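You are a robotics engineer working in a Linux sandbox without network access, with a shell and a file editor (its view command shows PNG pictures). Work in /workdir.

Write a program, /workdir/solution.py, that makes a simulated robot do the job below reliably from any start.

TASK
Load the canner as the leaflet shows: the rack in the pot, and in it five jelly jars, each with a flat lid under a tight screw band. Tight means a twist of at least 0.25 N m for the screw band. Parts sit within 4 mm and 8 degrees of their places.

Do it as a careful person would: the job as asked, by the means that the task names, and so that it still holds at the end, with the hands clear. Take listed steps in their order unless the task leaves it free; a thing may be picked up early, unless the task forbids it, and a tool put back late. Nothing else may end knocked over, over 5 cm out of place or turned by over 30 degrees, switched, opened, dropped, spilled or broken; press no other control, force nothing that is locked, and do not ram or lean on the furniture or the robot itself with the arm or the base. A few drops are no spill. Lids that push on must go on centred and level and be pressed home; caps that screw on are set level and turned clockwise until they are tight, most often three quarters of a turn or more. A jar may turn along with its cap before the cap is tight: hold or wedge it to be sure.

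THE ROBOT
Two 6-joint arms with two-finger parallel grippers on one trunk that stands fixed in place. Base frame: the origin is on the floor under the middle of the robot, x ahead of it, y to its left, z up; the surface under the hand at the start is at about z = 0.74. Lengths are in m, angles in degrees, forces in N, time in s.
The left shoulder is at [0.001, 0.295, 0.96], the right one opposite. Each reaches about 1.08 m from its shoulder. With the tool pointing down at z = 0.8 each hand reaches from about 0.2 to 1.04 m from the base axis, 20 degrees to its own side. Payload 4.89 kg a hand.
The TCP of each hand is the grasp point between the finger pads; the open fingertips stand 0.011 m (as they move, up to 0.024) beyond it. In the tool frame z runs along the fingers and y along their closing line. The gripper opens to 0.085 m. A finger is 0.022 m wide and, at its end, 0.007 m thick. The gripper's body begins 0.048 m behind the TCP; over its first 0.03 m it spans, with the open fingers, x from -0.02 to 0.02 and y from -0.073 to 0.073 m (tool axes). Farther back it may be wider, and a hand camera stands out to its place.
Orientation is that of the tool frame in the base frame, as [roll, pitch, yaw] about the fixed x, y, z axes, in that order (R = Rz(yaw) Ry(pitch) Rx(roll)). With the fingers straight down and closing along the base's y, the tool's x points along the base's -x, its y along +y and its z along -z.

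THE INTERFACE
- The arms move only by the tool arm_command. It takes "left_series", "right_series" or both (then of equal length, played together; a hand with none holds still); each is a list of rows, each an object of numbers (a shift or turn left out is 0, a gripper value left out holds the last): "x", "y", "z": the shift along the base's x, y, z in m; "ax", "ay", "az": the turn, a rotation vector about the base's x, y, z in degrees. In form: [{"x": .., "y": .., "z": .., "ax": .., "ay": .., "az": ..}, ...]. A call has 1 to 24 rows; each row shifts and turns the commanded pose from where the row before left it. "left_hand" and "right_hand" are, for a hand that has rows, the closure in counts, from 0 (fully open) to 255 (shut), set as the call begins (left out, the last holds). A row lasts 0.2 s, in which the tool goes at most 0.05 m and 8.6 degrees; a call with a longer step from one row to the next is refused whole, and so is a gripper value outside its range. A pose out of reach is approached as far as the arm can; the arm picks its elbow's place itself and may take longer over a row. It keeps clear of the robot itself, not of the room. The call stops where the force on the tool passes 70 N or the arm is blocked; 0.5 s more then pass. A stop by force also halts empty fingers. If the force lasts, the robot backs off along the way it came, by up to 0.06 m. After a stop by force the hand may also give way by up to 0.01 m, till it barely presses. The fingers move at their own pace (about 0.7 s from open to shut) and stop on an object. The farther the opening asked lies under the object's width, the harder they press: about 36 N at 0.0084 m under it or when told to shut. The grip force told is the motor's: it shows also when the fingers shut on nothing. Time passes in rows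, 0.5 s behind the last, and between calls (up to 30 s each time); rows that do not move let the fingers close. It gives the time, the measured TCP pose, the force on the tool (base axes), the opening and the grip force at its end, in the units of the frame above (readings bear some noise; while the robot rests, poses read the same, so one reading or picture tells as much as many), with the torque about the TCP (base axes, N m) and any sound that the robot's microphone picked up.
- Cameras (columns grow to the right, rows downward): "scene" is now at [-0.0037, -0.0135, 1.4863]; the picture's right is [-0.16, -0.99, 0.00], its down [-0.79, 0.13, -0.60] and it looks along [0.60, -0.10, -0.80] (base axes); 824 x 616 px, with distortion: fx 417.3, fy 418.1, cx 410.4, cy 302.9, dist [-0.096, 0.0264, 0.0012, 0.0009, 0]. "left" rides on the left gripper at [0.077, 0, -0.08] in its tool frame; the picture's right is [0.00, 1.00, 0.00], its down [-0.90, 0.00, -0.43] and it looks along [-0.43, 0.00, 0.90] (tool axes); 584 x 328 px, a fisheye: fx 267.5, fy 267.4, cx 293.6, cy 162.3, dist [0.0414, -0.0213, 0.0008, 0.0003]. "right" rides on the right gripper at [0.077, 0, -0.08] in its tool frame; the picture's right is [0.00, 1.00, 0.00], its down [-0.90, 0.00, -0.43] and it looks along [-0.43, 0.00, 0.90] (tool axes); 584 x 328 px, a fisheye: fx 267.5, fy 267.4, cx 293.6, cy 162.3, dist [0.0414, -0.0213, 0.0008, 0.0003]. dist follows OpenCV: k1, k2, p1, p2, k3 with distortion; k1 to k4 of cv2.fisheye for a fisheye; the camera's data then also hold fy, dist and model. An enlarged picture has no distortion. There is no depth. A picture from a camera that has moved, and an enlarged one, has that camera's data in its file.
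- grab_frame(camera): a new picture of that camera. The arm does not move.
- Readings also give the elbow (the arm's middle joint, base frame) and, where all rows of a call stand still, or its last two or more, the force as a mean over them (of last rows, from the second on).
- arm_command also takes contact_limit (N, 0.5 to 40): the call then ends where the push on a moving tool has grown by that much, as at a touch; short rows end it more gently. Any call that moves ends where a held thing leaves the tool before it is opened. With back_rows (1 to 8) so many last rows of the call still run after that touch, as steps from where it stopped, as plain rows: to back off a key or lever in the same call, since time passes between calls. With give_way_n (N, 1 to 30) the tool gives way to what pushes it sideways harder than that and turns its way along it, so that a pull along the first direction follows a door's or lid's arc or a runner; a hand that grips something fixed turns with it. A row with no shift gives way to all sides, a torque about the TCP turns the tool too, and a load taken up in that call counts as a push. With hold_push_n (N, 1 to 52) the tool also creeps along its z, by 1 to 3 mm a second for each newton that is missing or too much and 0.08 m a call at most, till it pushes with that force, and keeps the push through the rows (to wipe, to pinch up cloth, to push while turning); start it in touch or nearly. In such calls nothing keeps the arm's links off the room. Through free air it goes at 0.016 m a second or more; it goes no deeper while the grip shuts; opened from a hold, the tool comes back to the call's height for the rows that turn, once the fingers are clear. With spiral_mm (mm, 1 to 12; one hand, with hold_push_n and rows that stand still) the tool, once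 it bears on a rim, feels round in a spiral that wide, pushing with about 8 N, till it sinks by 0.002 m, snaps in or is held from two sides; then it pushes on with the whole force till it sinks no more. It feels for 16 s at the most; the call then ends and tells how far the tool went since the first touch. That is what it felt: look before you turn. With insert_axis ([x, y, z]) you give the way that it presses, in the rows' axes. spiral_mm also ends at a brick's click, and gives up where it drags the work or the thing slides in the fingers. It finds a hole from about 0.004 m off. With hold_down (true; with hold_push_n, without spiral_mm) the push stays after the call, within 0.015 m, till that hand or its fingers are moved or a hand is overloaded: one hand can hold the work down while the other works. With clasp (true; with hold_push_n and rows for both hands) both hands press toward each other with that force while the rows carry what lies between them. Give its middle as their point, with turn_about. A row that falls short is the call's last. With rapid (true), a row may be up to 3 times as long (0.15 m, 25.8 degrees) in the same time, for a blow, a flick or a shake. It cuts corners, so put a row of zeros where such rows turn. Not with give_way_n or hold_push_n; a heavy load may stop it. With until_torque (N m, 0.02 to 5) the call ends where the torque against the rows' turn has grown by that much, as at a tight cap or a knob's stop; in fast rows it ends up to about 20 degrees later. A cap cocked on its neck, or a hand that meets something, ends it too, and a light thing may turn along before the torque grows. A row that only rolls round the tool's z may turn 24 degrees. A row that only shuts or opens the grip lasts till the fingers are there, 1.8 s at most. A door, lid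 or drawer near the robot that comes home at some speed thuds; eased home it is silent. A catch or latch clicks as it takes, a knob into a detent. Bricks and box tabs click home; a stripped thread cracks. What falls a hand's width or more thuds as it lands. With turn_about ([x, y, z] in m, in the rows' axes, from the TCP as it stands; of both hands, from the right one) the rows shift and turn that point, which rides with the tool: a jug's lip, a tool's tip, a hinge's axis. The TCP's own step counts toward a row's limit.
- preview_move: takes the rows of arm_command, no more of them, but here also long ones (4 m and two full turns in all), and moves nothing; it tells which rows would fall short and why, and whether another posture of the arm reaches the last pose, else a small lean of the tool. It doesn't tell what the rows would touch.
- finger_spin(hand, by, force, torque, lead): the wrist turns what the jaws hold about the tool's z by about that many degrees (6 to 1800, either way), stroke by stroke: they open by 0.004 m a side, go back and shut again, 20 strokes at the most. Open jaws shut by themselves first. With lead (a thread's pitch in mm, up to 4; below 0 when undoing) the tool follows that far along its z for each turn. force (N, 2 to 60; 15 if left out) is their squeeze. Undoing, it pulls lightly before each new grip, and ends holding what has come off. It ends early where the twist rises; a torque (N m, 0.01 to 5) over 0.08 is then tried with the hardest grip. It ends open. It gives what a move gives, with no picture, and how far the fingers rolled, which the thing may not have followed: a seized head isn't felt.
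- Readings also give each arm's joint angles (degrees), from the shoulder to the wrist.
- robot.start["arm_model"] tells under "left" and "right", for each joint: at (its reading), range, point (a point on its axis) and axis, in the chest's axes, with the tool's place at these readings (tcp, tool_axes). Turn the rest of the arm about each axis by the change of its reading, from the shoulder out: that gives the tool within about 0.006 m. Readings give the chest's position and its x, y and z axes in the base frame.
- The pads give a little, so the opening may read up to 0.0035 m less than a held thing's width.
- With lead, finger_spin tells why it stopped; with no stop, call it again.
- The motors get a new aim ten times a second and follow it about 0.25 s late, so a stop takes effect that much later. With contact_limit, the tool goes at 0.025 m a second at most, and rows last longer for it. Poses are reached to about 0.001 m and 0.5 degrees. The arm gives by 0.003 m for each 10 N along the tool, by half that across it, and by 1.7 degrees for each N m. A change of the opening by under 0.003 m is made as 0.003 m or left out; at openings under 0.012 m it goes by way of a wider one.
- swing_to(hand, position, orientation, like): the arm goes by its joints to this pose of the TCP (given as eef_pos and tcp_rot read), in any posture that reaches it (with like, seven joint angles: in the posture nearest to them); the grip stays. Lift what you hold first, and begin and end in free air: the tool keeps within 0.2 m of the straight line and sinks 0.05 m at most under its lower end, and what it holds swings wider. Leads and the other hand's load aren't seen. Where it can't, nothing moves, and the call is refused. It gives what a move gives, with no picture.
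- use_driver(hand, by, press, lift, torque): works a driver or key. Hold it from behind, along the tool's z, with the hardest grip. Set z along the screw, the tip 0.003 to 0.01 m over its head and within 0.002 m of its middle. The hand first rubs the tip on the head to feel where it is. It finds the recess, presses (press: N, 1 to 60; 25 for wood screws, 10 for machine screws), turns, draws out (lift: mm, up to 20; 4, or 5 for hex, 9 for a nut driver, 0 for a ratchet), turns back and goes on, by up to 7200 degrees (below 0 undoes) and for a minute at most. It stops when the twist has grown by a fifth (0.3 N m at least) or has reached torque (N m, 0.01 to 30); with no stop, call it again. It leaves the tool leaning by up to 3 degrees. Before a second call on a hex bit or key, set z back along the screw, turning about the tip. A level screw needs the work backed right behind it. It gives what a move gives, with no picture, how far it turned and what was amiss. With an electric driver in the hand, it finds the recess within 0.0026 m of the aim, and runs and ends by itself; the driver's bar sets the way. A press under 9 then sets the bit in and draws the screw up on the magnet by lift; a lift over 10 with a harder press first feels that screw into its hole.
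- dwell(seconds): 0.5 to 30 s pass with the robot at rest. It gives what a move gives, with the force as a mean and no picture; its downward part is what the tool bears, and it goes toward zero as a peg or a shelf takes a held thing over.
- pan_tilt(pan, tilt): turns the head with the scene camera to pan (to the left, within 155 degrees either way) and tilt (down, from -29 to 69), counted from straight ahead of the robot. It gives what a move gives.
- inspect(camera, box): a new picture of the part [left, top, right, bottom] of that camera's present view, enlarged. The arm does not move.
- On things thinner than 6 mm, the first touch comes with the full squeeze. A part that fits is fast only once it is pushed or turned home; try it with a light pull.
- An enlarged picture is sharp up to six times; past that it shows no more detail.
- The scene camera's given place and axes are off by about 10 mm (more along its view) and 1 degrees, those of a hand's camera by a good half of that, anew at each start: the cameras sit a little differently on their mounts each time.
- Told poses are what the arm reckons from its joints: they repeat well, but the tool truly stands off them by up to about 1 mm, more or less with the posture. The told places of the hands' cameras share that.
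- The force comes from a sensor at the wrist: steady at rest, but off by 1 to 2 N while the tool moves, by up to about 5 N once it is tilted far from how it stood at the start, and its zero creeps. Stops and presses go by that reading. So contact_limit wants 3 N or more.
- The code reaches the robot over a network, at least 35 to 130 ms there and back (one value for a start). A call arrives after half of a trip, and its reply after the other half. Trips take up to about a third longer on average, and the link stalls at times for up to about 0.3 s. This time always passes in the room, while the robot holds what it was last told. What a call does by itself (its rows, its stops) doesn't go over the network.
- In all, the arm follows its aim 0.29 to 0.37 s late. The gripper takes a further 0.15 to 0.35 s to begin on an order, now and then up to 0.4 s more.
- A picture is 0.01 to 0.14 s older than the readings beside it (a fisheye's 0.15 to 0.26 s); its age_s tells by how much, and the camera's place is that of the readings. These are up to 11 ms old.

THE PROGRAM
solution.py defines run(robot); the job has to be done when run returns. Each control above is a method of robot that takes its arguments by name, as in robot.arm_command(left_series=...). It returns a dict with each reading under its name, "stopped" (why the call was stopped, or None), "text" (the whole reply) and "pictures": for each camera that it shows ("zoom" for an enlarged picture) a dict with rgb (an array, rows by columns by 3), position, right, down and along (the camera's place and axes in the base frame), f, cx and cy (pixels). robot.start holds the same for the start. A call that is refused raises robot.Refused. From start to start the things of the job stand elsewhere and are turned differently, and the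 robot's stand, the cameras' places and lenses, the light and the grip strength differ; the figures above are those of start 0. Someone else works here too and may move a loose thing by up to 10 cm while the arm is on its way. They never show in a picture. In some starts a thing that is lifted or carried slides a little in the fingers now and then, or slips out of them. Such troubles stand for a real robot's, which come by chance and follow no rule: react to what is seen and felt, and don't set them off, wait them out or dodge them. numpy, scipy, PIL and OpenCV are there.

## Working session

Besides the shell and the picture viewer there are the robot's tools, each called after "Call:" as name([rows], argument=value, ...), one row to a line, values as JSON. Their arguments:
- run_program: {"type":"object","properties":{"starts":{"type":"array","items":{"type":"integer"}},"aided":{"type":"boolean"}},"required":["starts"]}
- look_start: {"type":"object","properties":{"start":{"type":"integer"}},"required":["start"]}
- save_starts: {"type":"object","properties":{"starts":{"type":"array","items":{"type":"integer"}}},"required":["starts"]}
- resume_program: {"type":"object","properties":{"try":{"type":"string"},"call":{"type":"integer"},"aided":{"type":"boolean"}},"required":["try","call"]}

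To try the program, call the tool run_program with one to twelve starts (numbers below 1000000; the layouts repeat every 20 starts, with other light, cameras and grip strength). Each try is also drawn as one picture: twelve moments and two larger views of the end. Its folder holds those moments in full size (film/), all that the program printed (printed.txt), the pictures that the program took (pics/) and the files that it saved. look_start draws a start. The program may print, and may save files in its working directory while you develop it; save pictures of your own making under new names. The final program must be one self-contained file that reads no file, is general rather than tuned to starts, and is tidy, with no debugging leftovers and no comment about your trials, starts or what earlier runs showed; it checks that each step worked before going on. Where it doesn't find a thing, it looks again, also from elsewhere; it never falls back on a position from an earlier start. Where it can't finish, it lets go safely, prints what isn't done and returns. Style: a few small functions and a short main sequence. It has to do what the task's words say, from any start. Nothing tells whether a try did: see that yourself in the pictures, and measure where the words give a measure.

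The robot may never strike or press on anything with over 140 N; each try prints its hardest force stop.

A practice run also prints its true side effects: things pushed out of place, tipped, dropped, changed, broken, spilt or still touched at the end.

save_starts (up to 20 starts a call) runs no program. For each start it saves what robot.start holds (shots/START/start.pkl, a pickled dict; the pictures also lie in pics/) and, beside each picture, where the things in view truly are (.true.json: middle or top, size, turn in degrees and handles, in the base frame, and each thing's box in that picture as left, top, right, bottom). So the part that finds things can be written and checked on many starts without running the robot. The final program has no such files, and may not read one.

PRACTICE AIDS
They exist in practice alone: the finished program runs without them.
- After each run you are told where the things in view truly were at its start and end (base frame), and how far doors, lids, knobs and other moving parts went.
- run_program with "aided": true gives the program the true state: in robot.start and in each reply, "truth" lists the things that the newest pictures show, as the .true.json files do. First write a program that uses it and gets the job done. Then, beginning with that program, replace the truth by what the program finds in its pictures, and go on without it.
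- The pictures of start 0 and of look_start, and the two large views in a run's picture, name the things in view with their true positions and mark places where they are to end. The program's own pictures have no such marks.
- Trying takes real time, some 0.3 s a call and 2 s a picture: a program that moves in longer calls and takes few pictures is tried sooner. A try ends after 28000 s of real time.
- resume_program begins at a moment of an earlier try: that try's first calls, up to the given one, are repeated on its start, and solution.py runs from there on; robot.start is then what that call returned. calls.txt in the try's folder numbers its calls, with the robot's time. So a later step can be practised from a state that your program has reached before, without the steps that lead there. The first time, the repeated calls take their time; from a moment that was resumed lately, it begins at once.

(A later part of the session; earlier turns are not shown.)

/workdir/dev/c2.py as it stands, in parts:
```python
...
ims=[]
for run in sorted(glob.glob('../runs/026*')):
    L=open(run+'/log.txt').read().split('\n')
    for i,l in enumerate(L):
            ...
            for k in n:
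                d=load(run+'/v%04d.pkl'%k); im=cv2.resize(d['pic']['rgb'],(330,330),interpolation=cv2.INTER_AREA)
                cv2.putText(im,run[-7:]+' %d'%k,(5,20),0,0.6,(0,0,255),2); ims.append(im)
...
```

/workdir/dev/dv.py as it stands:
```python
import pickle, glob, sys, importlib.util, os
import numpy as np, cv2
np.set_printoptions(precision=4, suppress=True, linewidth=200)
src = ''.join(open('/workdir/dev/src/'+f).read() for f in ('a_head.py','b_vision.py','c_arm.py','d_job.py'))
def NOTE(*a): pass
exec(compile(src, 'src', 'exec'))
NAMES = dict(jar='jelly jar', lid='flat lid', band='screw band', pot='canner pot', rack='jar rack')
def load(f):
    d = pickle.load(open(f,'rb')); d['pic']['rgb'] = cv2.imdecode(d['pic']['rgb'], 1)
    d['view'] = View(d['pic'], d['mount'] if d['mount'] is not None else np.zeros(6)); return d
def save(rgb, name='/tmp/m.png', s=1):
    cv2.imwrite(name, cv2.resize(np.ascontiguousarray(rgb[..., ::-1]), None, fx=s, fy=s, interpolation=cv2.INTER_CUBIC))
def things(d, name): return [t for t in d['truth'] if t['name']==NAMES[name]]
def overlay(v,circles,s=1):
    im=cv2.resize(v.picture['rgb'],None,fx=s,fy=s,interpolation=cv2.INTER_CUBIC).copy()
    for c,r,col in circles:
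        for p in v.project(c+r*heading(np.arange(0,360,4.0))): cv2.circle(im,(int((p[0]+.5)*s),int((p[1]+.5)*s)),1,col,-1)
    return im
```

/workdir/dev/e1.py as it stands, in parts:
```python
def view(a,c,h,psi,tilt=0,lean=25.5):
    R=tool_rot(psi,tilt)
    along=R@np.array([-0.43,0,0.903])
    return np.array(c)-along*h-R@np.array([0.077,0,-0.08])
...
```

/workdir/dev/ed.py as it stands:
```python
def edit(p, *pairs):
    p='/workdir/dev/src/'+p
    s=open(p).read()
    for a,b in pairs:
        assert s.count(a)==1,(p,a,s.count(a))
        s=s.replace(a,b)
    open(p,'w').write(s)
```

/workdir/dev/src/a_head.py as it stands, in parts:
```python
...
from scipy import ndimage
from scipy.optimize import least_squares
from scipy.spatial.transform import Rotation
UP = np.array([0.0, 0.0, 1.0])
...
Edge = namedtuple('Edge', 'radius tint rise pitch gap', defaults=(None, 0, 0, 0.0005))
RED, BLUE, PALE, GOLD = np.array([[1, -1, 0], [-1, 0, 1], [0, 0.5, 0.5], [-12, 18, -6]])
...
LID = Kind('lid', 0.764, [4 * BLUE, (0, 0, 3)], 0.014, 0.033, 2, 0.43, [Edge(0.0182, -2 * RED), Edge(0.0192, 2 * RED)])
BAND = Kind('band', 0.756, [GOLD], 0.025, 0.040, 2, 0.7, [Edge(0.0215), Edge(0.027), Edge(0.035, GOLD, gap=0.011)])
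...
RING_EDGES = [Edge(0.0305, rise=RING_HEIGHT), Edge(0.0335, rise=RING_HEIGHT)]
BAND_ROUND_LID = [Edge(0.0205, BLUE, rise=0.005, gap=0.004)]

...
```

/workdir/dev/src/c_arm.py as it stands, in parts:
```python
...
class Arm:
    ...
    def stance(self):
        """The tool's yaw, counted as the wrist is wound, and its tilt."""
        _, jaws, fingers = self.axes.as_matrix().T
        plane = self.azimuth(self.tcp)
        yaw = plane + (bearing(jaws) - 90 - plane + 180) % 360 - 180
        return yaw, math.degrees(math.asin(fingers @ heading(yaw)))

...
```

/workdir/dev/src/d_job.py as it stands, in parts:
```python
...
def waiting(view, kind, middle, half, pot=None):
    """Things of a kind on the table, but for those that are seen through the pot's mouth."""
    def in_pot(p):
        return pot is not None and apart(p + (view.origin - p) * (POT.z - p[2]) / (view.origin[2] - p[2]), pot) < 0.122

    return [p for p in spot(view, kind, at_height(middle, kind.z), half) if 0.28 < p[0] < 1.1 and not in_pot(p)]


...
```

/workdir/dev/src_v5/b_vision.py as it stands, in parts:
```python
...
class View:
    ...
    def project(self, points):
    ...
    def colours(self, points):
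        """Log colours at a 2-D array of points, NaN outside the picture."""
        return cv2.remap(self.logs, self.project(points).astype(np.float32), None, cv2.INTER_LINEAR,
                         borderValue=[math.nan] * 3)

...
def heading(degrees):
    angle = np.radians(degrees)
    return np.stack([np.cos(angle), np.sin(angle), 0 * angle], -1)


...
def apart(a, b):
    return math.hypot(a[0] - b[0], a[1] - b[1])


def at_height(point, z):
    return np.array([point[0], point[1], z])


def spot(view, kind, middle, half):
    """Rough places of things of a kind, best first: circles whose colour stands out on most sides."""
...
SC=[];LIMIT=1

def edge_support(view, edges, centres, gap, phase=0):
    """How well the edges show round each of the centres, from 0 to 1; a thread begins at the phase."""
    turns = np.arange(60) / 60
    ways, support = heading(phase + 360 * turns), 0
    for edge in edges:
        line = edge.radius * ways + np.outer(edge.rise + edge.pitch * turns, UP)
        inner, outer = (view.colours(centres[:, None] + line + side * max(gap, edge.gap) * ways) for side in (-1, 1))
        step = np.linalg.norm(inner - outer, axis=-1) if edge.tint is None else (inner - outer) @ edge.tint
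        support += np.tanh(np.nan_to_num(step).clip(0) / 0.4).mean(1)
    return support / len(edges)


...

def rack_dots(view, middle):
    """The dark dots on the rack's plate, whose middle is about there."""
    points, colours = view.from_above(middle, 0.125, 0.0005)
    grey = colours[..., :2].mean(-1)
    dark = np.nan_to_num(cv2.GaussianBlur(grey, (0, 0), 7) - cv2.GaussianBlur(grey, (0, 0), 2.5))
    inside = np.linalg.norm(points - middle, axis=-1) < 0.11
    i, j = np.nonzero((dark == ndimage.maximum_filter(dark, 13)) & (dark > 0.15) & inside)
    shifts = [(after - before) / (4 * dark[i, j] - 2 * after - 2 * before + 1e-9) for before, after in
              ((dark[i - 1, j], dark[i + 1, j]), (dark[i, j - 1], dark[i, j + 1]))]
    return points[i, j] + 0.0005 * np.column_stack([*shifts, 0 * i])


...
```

View /tmp/m.png

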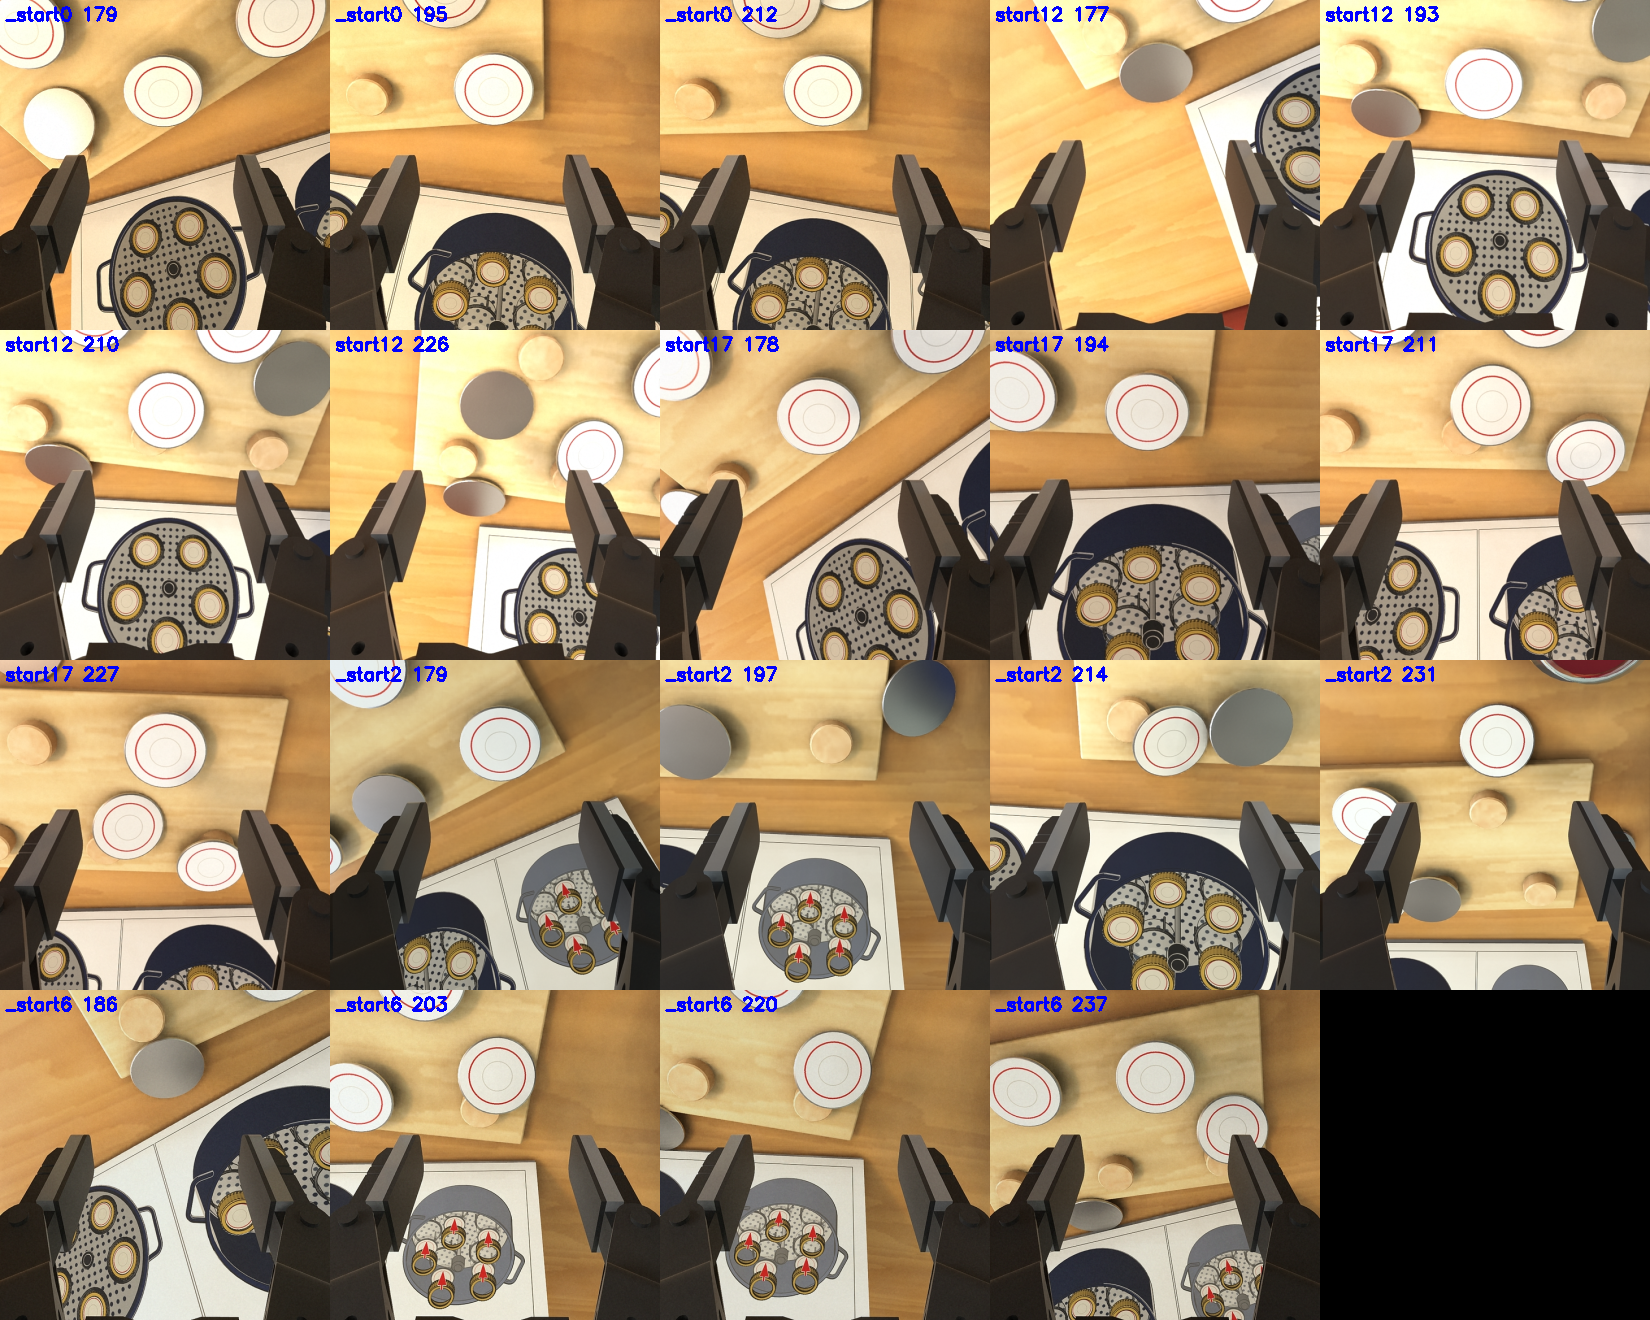

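```bash
cd /workdir/dev; cat > c3.py <<'E'
from dv import *
ims=[];ims2=[]
for run in sorted(glob.glob('../runs/026*')):
    L=open(run+'/log.txt').read().split('\n')
    for i,l in enumerate(L):
        if l.startswith('DROP jar'):
            k=int(L[i-1].split()[0])
            d=load(run+'/v%04d.pkl'%k); im=d['pic']['rgb'][:, 128:456].copy()
            cv2.putText(im,run[-7:]+' %d'%k,(5,20),0,0.6,(0,0,255),2); ims.append(im)
        if l.startswith('DROP band'):
            n=[int(x.split()[0]) for x in L[i:i+12] if 'PIC' in x and 'insp' in x][:1]
            for k in n:
                d=load(run+'/v%04d.pkl'%k); im=cv2.resize(d['pic']['rgb'][:400,92:492],(205,205),interpolation=cv2.INTER_AREA)
                cv2.putText(im,run[-7:]+' %d'%k,(5,20),0,0.5,(0,0,255),1); ims2.append(im)
while len(ims)%5: ims.append(0*ims[0])
while len(ims2)%8: ims2.append(0*ims2[0])
save(np.vstack([np.hstack(ims[i:i+5]) for i in range(0,len(ims),5)]+[np.hstack(ims2[i:i+8]) for i in range(0,len(ims2),8)]))
E
python3 c3.py
```

```text
(no output)
```

View /tmp/m.png

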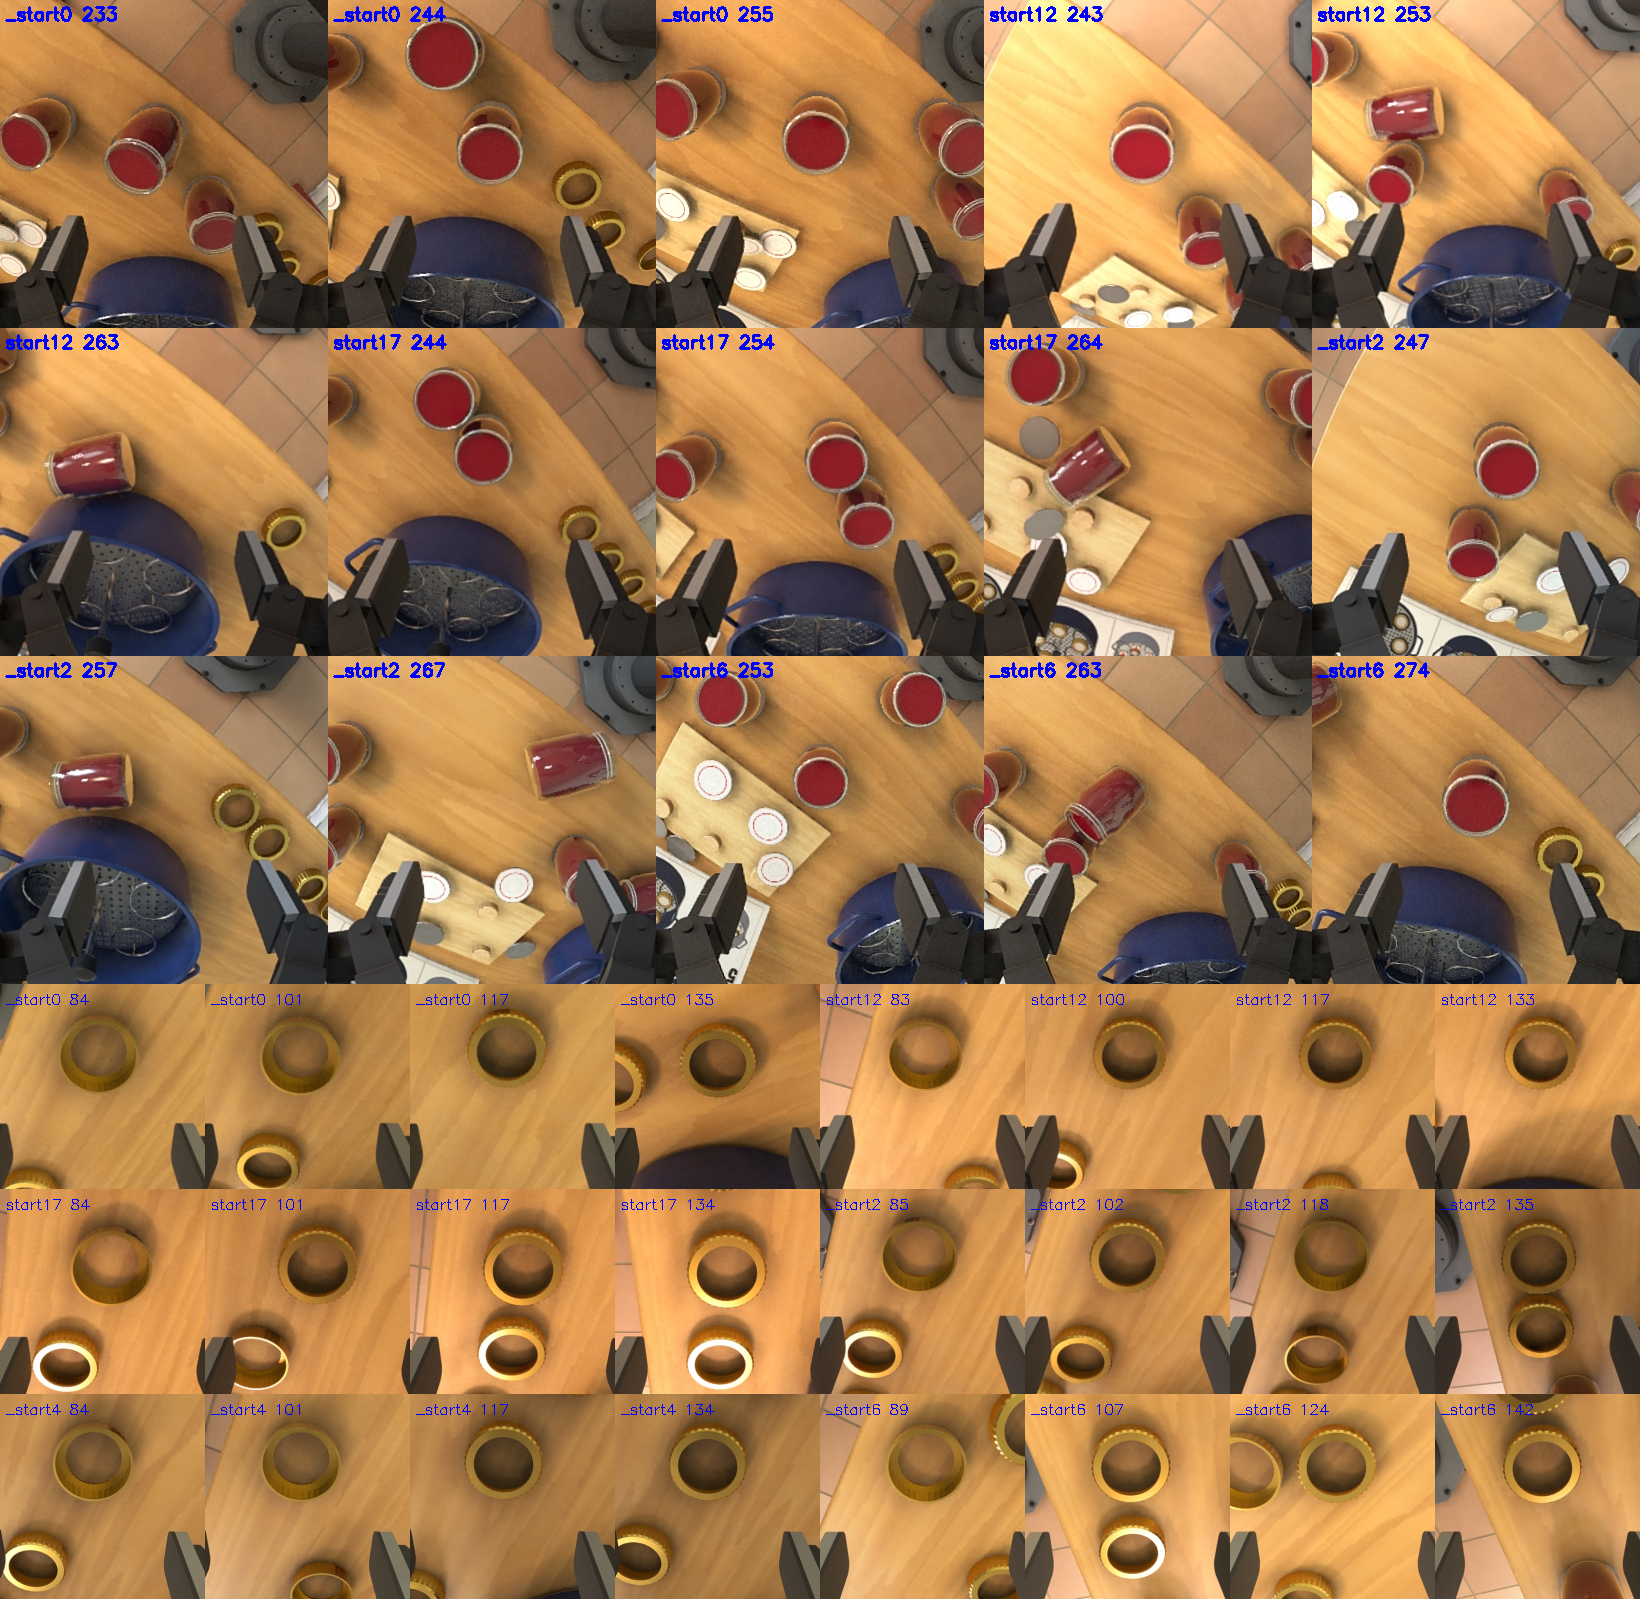

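```bash
cd /workdir/dev; python3 -c "import scipy,sys; print(scipy.__version__, sys.version)"; cat > c4.py <<'E'
from dv import *
ims=[]
for f in ['026_start12/v0083','026_start4/v0084','026_start6/v0089']:
    d=load('../runs/'+f+'.pkl'); v=d['view']
    t=min(things(d,'band'),key=lambda t:apart(t['centre'],d['p'])); c=np.array(t['centre']); print(t,d['p'])
    top=c+0.008*UP
    im=overlay(v,[(top,0.0272,(255,0,0)),(top,0.029,(0,0,255)),(top-0.0145*UP,0.0215,(0,255,0))],s=3)
    p=(v.project(c)*3).astype(int)
    ims.append(im[p[1]-280:p[1]+280,p[0]-280:p[0]+280])
save(np.hstack(ims))
E
python3 c4.py
```

```text
1.16.1 3.13.15 (main, Aug  5 2026, 12:25:43) [GCC 15.3.0]
{'name': 'screw band', 'centre': [0.578, 0.387, 0.748], 'size': [0.059, 0.059, 0.016], 'yaw': 107.0, 'tilt': 180, 'foot_top_z': [0.74, 0.756]} [0.5785, 0.3869, 0.8598]
{'name': 'screw band', 'centre': [0.559, 0.384, 0.748], 'size': [0.059, 0.059, 0.016], 'yaw': 131.0, 'tilt': 180, 'foot_top_z': [0.74, 0.756]} [0.5591, 0.3839, 0.8603]
{'name': 'screw band', 'centre': [0.535, 0.409, 0.748], 'size': [0.059, 0.059, 0.016], 'yaw': 151.0, 'tilt': 180, 'foot_top_z': [0.74, 0.756]} [0.535, 0.4087, 0.8601]
```

View /tmp/m.png

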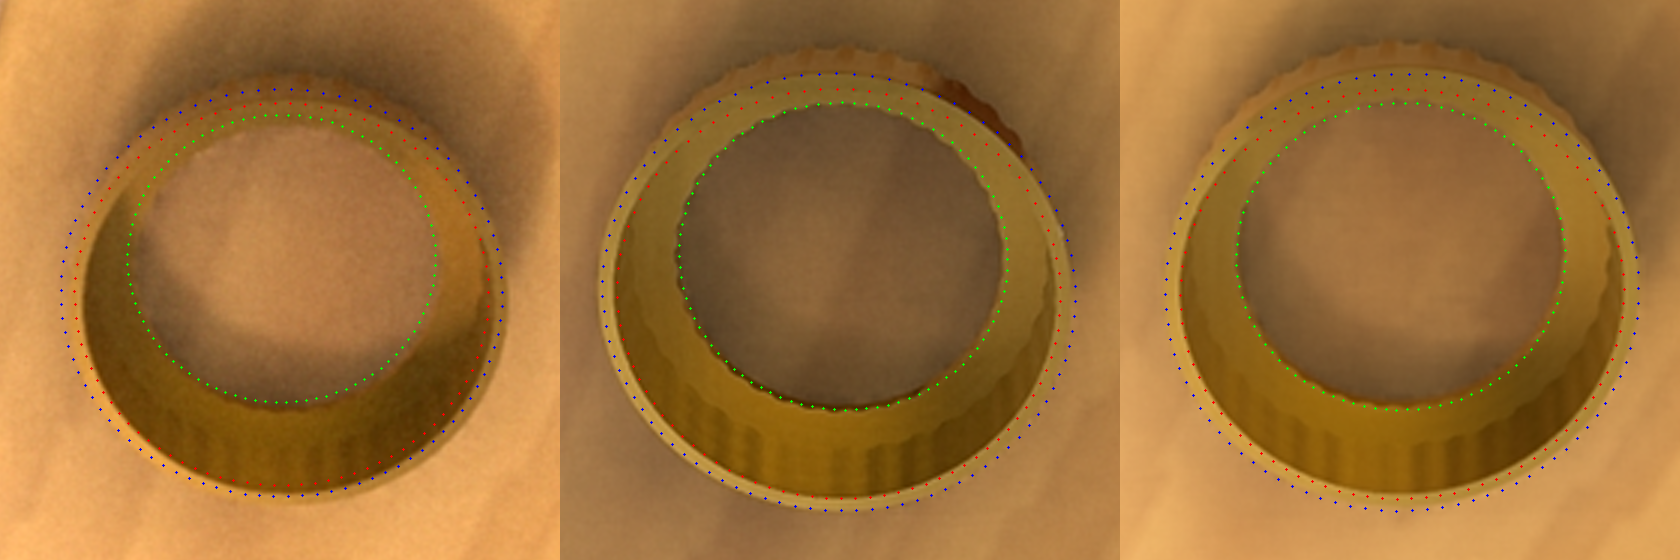

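```bash
cd /workdir/dev; cat > /tmp/e.py <<'E'
import sys; sys.path.insert(0,'/workdir/dev')
from ed import edit
edit('a_head.py',("from scipy.optimize import least_squares","from scipy.optimize import differential_evolution, least_squares"),
("BAND_ROUND_LID = ","""# The edges by which a fallen thing shows with its top up, and with its underside up.
LID_RIM = [Edge(0.026, 2 * BLUE, gap=0.001), Edge(0.026, 2 * BLUE, gap=0.004)]
FACES = {'lid': (LID_RIM + LID.edges, LID_RIM),
         'band': (BAND.edges, [Edge(0.027), Edge(0.0215, -GOLD, rise=-0.015), BAND.edges[2]])}
BAND_ROUND_LID = """))
edit('b_vision.py',('''def edge_support(view, edges, centres, gap, phase=0):
    """How well the edges show round each of the centres, from 0 to 1; a thread begins at the phase."""''',
'''def edge_support(view, edges, centres, gap, phase=0, axes=np.eye(3)):
    """How well the edges show round each of the centres, from 0 to 1; a thread begins at the phase."""'''),
("inner, outer = (view.colours(centres[:, None] + line + side * max(gap, edge.gap) * ways) for side in (-1, 1))",
 "inner, outer = (view.colours(centres[:, None] + (line + side * max(gap, edge.gap) * ways) @ axes) for side in (-1, 1))"),
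("def rack_dots(",'''def fit_leaning(views, edges, guess):
    """The support, the centre and the axis of a round thing that may lean, from pictures taken from several sides."""
    def axes(poses):
        return Rotation.from_euler('xy', poses[3:].T, degrees=True).inv().as_matrix()

    def misfits(poses):
        return -np.mean([edge_support(view, edges, guess + poses[:3].T, 0, axes=axes(poses)) for view in views], 0)

    bounds = [(-0.015, 0.015), (-0.015, 0.015), (0.74 - guess[2], 0.775 - guess[2]), (-32, 32), (-32, 32)]
    fit = differential_evolution(misfits, bounds, maxiter=80, popsize=40, tol=0.003, polish=False, seed=0,
                                 vectorized=True, updating='deferred')
    return -fit.fun, guess + fit.x[:3], axes(fit.x)[2]


def rack_dots('''))
edit('c_arm.py',("return yaw, math.degrees(math.asin(fingers @ heading(yaw)))","return yaw, math.degrees(math.atan2(fingers @ heading(yaw), -fingers[2]))"))
E
python3 /tmp/e.py; cat > c5.py <<'E'
from dv import *
import time
cases=[]
for run in sorted(glob.glob('../runs/026*')):
    L=open(run+'/log.txt').read().split('\n')
    for i,l in enumerate(L):
        if l.startswith('DROP lid') or l.startswith('DROP band'):
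            n=[int(x.split()[0]) for x in L[i:i+12] if 'PIC' in x and 'insp' in x][:2]
            if len(n)==2: cases.append((run,l.split()[1],n))
ims=[]
for run,name,n in cases:
    if name!=sys.argv[1]: continue
    kind=dict(lid=LID,band=BAND)[name]
    ds=[load(run+'/v%04d.pkl'%k) for k in n]; views=[d['view'] for d in ds]
    p=np.array(ds[0]['p']); 
    k2=kind._replace(tints=[(-4,0,6)],z=0.756) if kind is LID else kind
    found=waiting(views[0],k2,p,0.09)
    for g in found[:3]:
        t0=time.time()
        fits=[fit_leaning(views,e,g) for e in FACES[name]]
        s,c,a=fits[0] if fits[0][0]>0.85*fits[1][0] else fits[1]
        T=things(ds[0],name) if ds[0]['truth'] else []
        t=min(T,key=lambda t:apart(t['centre'],c)) if T else None
        print(run[-7:],n,'sup %.2f %.2f'%(fits[0][0],fits[1][0]),c,'g',np.round((g-c)[:2]*1000),'lean %.0f'%np.degrees(np.arccos(a[2])), '' if t is None or apart(t['centre'],c)>0.03 else 'err %s tilt %s'%(np.round((c-t['centre'])*1000,1),t['tilt']),'%.1fs'%(time.time()-t0))
E
python3 c5.py lid; python3 c5.py band
```

```text
_start0 [179, 181] sup 0.84 0.99 [ 0.7041 -0.4371  0.7642] g [ 5. -3.] lean 4  0.8s
_start0 [179, 181] sup 0.29 0.57 [ 0.6963 -0.516   0.7589] g [ 3. -4.] lean 17  0.6s
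_start0 [195, 197] sup 0.90 0.99 [ 0.6884 -0.354   0.7653] g [5. 1.] lean 2  0.7s
_start0 [212, 214] sup 0.89 0.99 [ 0.6813 -0.3532  0.765 ] g [5. 2.] lean 2  0.7s
start12 [177, 179] sup 0.22 0.42 [ 0.9777 -0.3546  0.7559] g [-5.  4.] lean 26  1.0s
start12 [193, 195] sup 0.98 0.98 [ 0.8858 -0.3095  0.765 ] g [4. 1.] lean 1 err [-0.2 -0.5  2. ] tilt 0 0.6s
start12 [210, 212] sup 0.94 0.98 [ 0.864  -0.2992  0.7616] g [4. 1.] lean 19 err [-1.  -0.2  1.6] tilt 19 0.6s
start12 [226, 228] sup 0.74 0.78 [ 0.8636 -0.2989  0.7611] g [3. 0.] lean 19 err [-1.4  0.1  1.1] tilt 19 0.7s
start17 [178, 180] sup 0.97 0.98 [ 0.916  -0.4222  0.7655] g [ 4. -3.] lean 2  0.6s
start17 [194, 196] sup 0.99 0.99 [ 0.9266 -0.3414  0.7644] g [ 6. -0.] lean 1  0.5s
start17 [211, 213] sup 0.92 0.89 [ 0.9259 -0.3412  0.7644] g [5. 5.] lean 0  0.6s
start17 [211, 213] sup 0.98 0.98 [ 0.8948 -0.4038  0.7596] g [ 3. -0.] lean 17  0.6s
start17 [227, 229] sup 0.99 0.98 [ 0.8321 -0.3794  0.7643] g [2. 1.] lean 1  0.5s
start17 [227, 229] sup 0.86 0.84 [ 0.8952 -0.4032  0.7599] g [ 5. -0.] lean 18  0.7s
_start2 [179, 181] sup 0.98 0.99 [ 0.7216 -0.205   0.7647] g [ 6. -3.] lean 1  0.6s
_start2 [197, 199] sup 0.47 0.93 [ 0.6947 -0.148   0.7486] g [ 7. -3.] lean 14  0.6s
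_start2 [214, 216] sup 0.85 0.94 [ 0.736  -0.3473  0.7598] g [5. 2.] lean 18  0.7s
_start2 [214, 216] sup 0.48 0.94 [ 0.7227 -0.2985  0.7639] g [4. 5.] lean 1  0.5s
_start2 [231, 233] sup 0.98 1.00 [ 0.5861 -0.2401  0.7495] g [-2.  1.] lean 12  0.6s
_start6 [186, 188] sup 0.50 0.99 [ 0.8591 -0.3676  0.7504] g [ 0. -5.] lean 18 err [0.1 1.4 1.4] tilt 163 0.5s
_start6 [203, 205] sup 0.95 0.98 [ 0.7921 -0.1869  0.7613] g [4. 1.] lean 18 err [-0.9  1.1  2.3] tilt 17 0.6s
_start6 [220, 222] sup 0.95 0.98 [ 0.7921 -0.1865  0.7607] g [3. 3.] lean 18 err [-0.9  1.5  1.7] tilt 17 0.6s
_start6 [237, 239] sup 0.98 0.98 [ 0.7404 -0.2332  0.7653] g [3. 1.] lean 2 err [-0.6  0.8  2.3] tilt 0 0.6s
_start6 [237, 239] sup 0.79 0.83 [ 0.7915 -0.1863  0.7607] g [3. 1.] lean 17 err [-1.5  1.7  1.7] tilt 17 0.7s
_start0 [84, 86] sup 0.63 0.85 [0.4002 0.2517 0.7571] g [ 1. -1.] lean 4  1.0s
_start0 [101, 103] sup 0.66 0.85 [0.4105 0.0939 0.7569] g [-1. -1.] lean 5  0.8s
_start0 [117, 119] sup 0.81 0.71 [0.5654 0.412  0.7557] g [1. 2.] lean 5  0.9s
_start0 [135, 137] sup 0.88 0.73 [ 0.4251 -0.0229  0.7565] g [-1.  3.] lean 1  0.9s
start12 [83, 85] sup 0.68 0.82 [0.5769 0.3853 0.757 ] g [2. 2.] lean 8 err [-1.1 -1.7  9. ] tilt 180 0.8s
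start12 [100, 102] sup 0.77 0.70 [0.7029 0.3967 0.7569] g [0. 2.] lean 3 err [-0.1 -0.3  8.9] tilt 0 1.1s
start12 [117, 119] sup 0.78 0.70 [0.6533 0.555  0.7563] g [-1.  1.] lean 4 err [0.3 0.  8.3] tilt 0 1.0s
start12 [133, 135] sup 0.76 0.70 [0.6829 0.2567 0.7558] g [-1.  2.] lean 3 err [ 0.9 -0.3  7.8] tilt 0 0.9s
start17 [84, 86] sup 0.69 0.83 [0.6088 0.2579 0.7561] g [3. 1.] lean 10  0.8s
start17 [101, 103] sup 0.84 0.70 [0.6415 0.3554 0.7555] g [1. 2.] lean 1  0.9s
start17 [117, 119] sup 0.72 0.63 [0.6075 0.0728 0.7554] g [-1.  4.] lean 2  1.0s
start17 [117, 119] sup 0.77 0.69 [0.5992 0.1486 0.7558] g [-0.  3.] lean 2  1.1s
start17 [134, 136] sup 0.81 0.71 [0.6031 0.0636 0.7554] g [-1.  0.] lean 2  1.0s
start17 [134, 136] sup 0.61 0.62 [ 0.5958 -0.0161  0.7542] g [2. 5.] lean 21  1.2s
_start2 [85, 87] sup 0.65 0.86 [0.4506 0.3466 0.7567] g [ 1. -0.] lean 6  0.8s
_start2 [102, 104] sup 0.85 0.70 [0.45   0.2604 0.7566] g [-1.  1.] lean 1  0.8s
_start2 [118, 120] sup 0.66 0.87 [0.4268 0.4445 0.7563] g [ 0. -2.] lean 5  0.8s
_start2 [135, 137] sup 0.72 0.66 [0.4302 0.0734 0.7551] g [-1.  3.] lean 2  0.9s
_start4 [84, 86] sup 0.75 0.88 [0.5586 0.3854 0.7571] g [ 1. -2.] lean 6 err [-0.4  1.4  9.1] tilt 180 0.9s
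_start4 [101, 103] sup 0.73 0.88 [0.4882 0.4963 0.7567] g [0. 1.] lean 6  0.8s
_start4 [117, 119] sup 0.94 0.71 [0.5295 0.1826 0.7565] g [1. 2.] lean 1 err [-0.5  0.6  8.5] tilt 0 0.9s
_start4 [134, 136] sup 0.94 0.74 [0.5498 0.2897 0.7566] g [-1.  1.] lean 1 err [-0.2 -0.3  8.6] tilt 0 0.8s
_start6 [89, 91] sup 0.68 0.87 [0.5343 0.4113 0.7572] g [ 1. -0.] lean 6 err [-0.7  2.3  9.2] tilt 180 0.8s
_start6 [107, 109] sup 0.85 0.68 [0.5535 0.1592 0.7563] g [0. 2.] lean 1 err [-0.5  0.2  8.3] tilt 0 0.9s
_start6 [107, 109] sup 0.81 0.62 [0.5374 0.0833 0.7565] g [2. 6.] lean 0 err [0.4 0.3 8.5] tilt 0 1.0s
_start6 [124, 126] sup 0.88 0.70 [0.5835 0.4593 0.7566] g [0. 2.] lean 1 err [-0.5  0.3  8.6] tilt 0 0.9s
_start6 [142, 144] sup 0.83 0.66 [0.54   0.0924 0.7568] g [0. 1.] lean 1 err [-0.   0.4  8.8] tilt 0 0.9s
```

```bash
cd /workdir/dev; cat > c6.py <<'E'
import dv
from dv import *
dv.LIMIT=0.4
ims=[]
for run in sorted(glob.glob('../runs/026*')):
    L=open(run+'/log.txt').read().split('\n')
    idx=[i for i,l in enumerate(L) if l.startswith('DROP lid')]
    if not idx: continue
    i=idx[-1]
    k=int(L[i-1].split()[0])
    sc=[int(x.split()[0]) for x in L[i:] if 'PIC scene' in x][0]
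    row=[]
    for kk in (k,sc):
        d=load(run+'/v%04d.pkl'%kk); v=d['view']
        if kk==k: p=np.array(d['p'])
        k2=LID._replace(tints=eval(sys.argv[1]),z=0.756)
        found=waiting(v,k2,p,0.22); scores=[]
        allf=spot(v,k2,at_height(p,k2.z),0.22)
        s=2 if kk==k else 4
        im=overlay(v,[(f,0.026,(0,255,0)) for f in allf],s=s)
        for f,scv in zip(allf,SC):
            q=(v.project(f)*s).astype(int); cv2.putText(im,'%.1f'%scv,(int(q[0])-15,int(q[1])),0,0.6,(0,0,255),2)
        q=(v.project(at_height(p,0.756))*s).astype(int)
        im=np.pad(im,((400,400),(400,400),(0,0)))
        w=400 if kk==k else 400
        row.append(im[q[1]+400-170:q[1]+400+170,q[0]+400-w:q[0]+400+w])
    ims.append(np.hstack(row))
save(np.vstack(ims))
E
python3 c6.py "[4*BLUE]"
```

```text
(no output)
```

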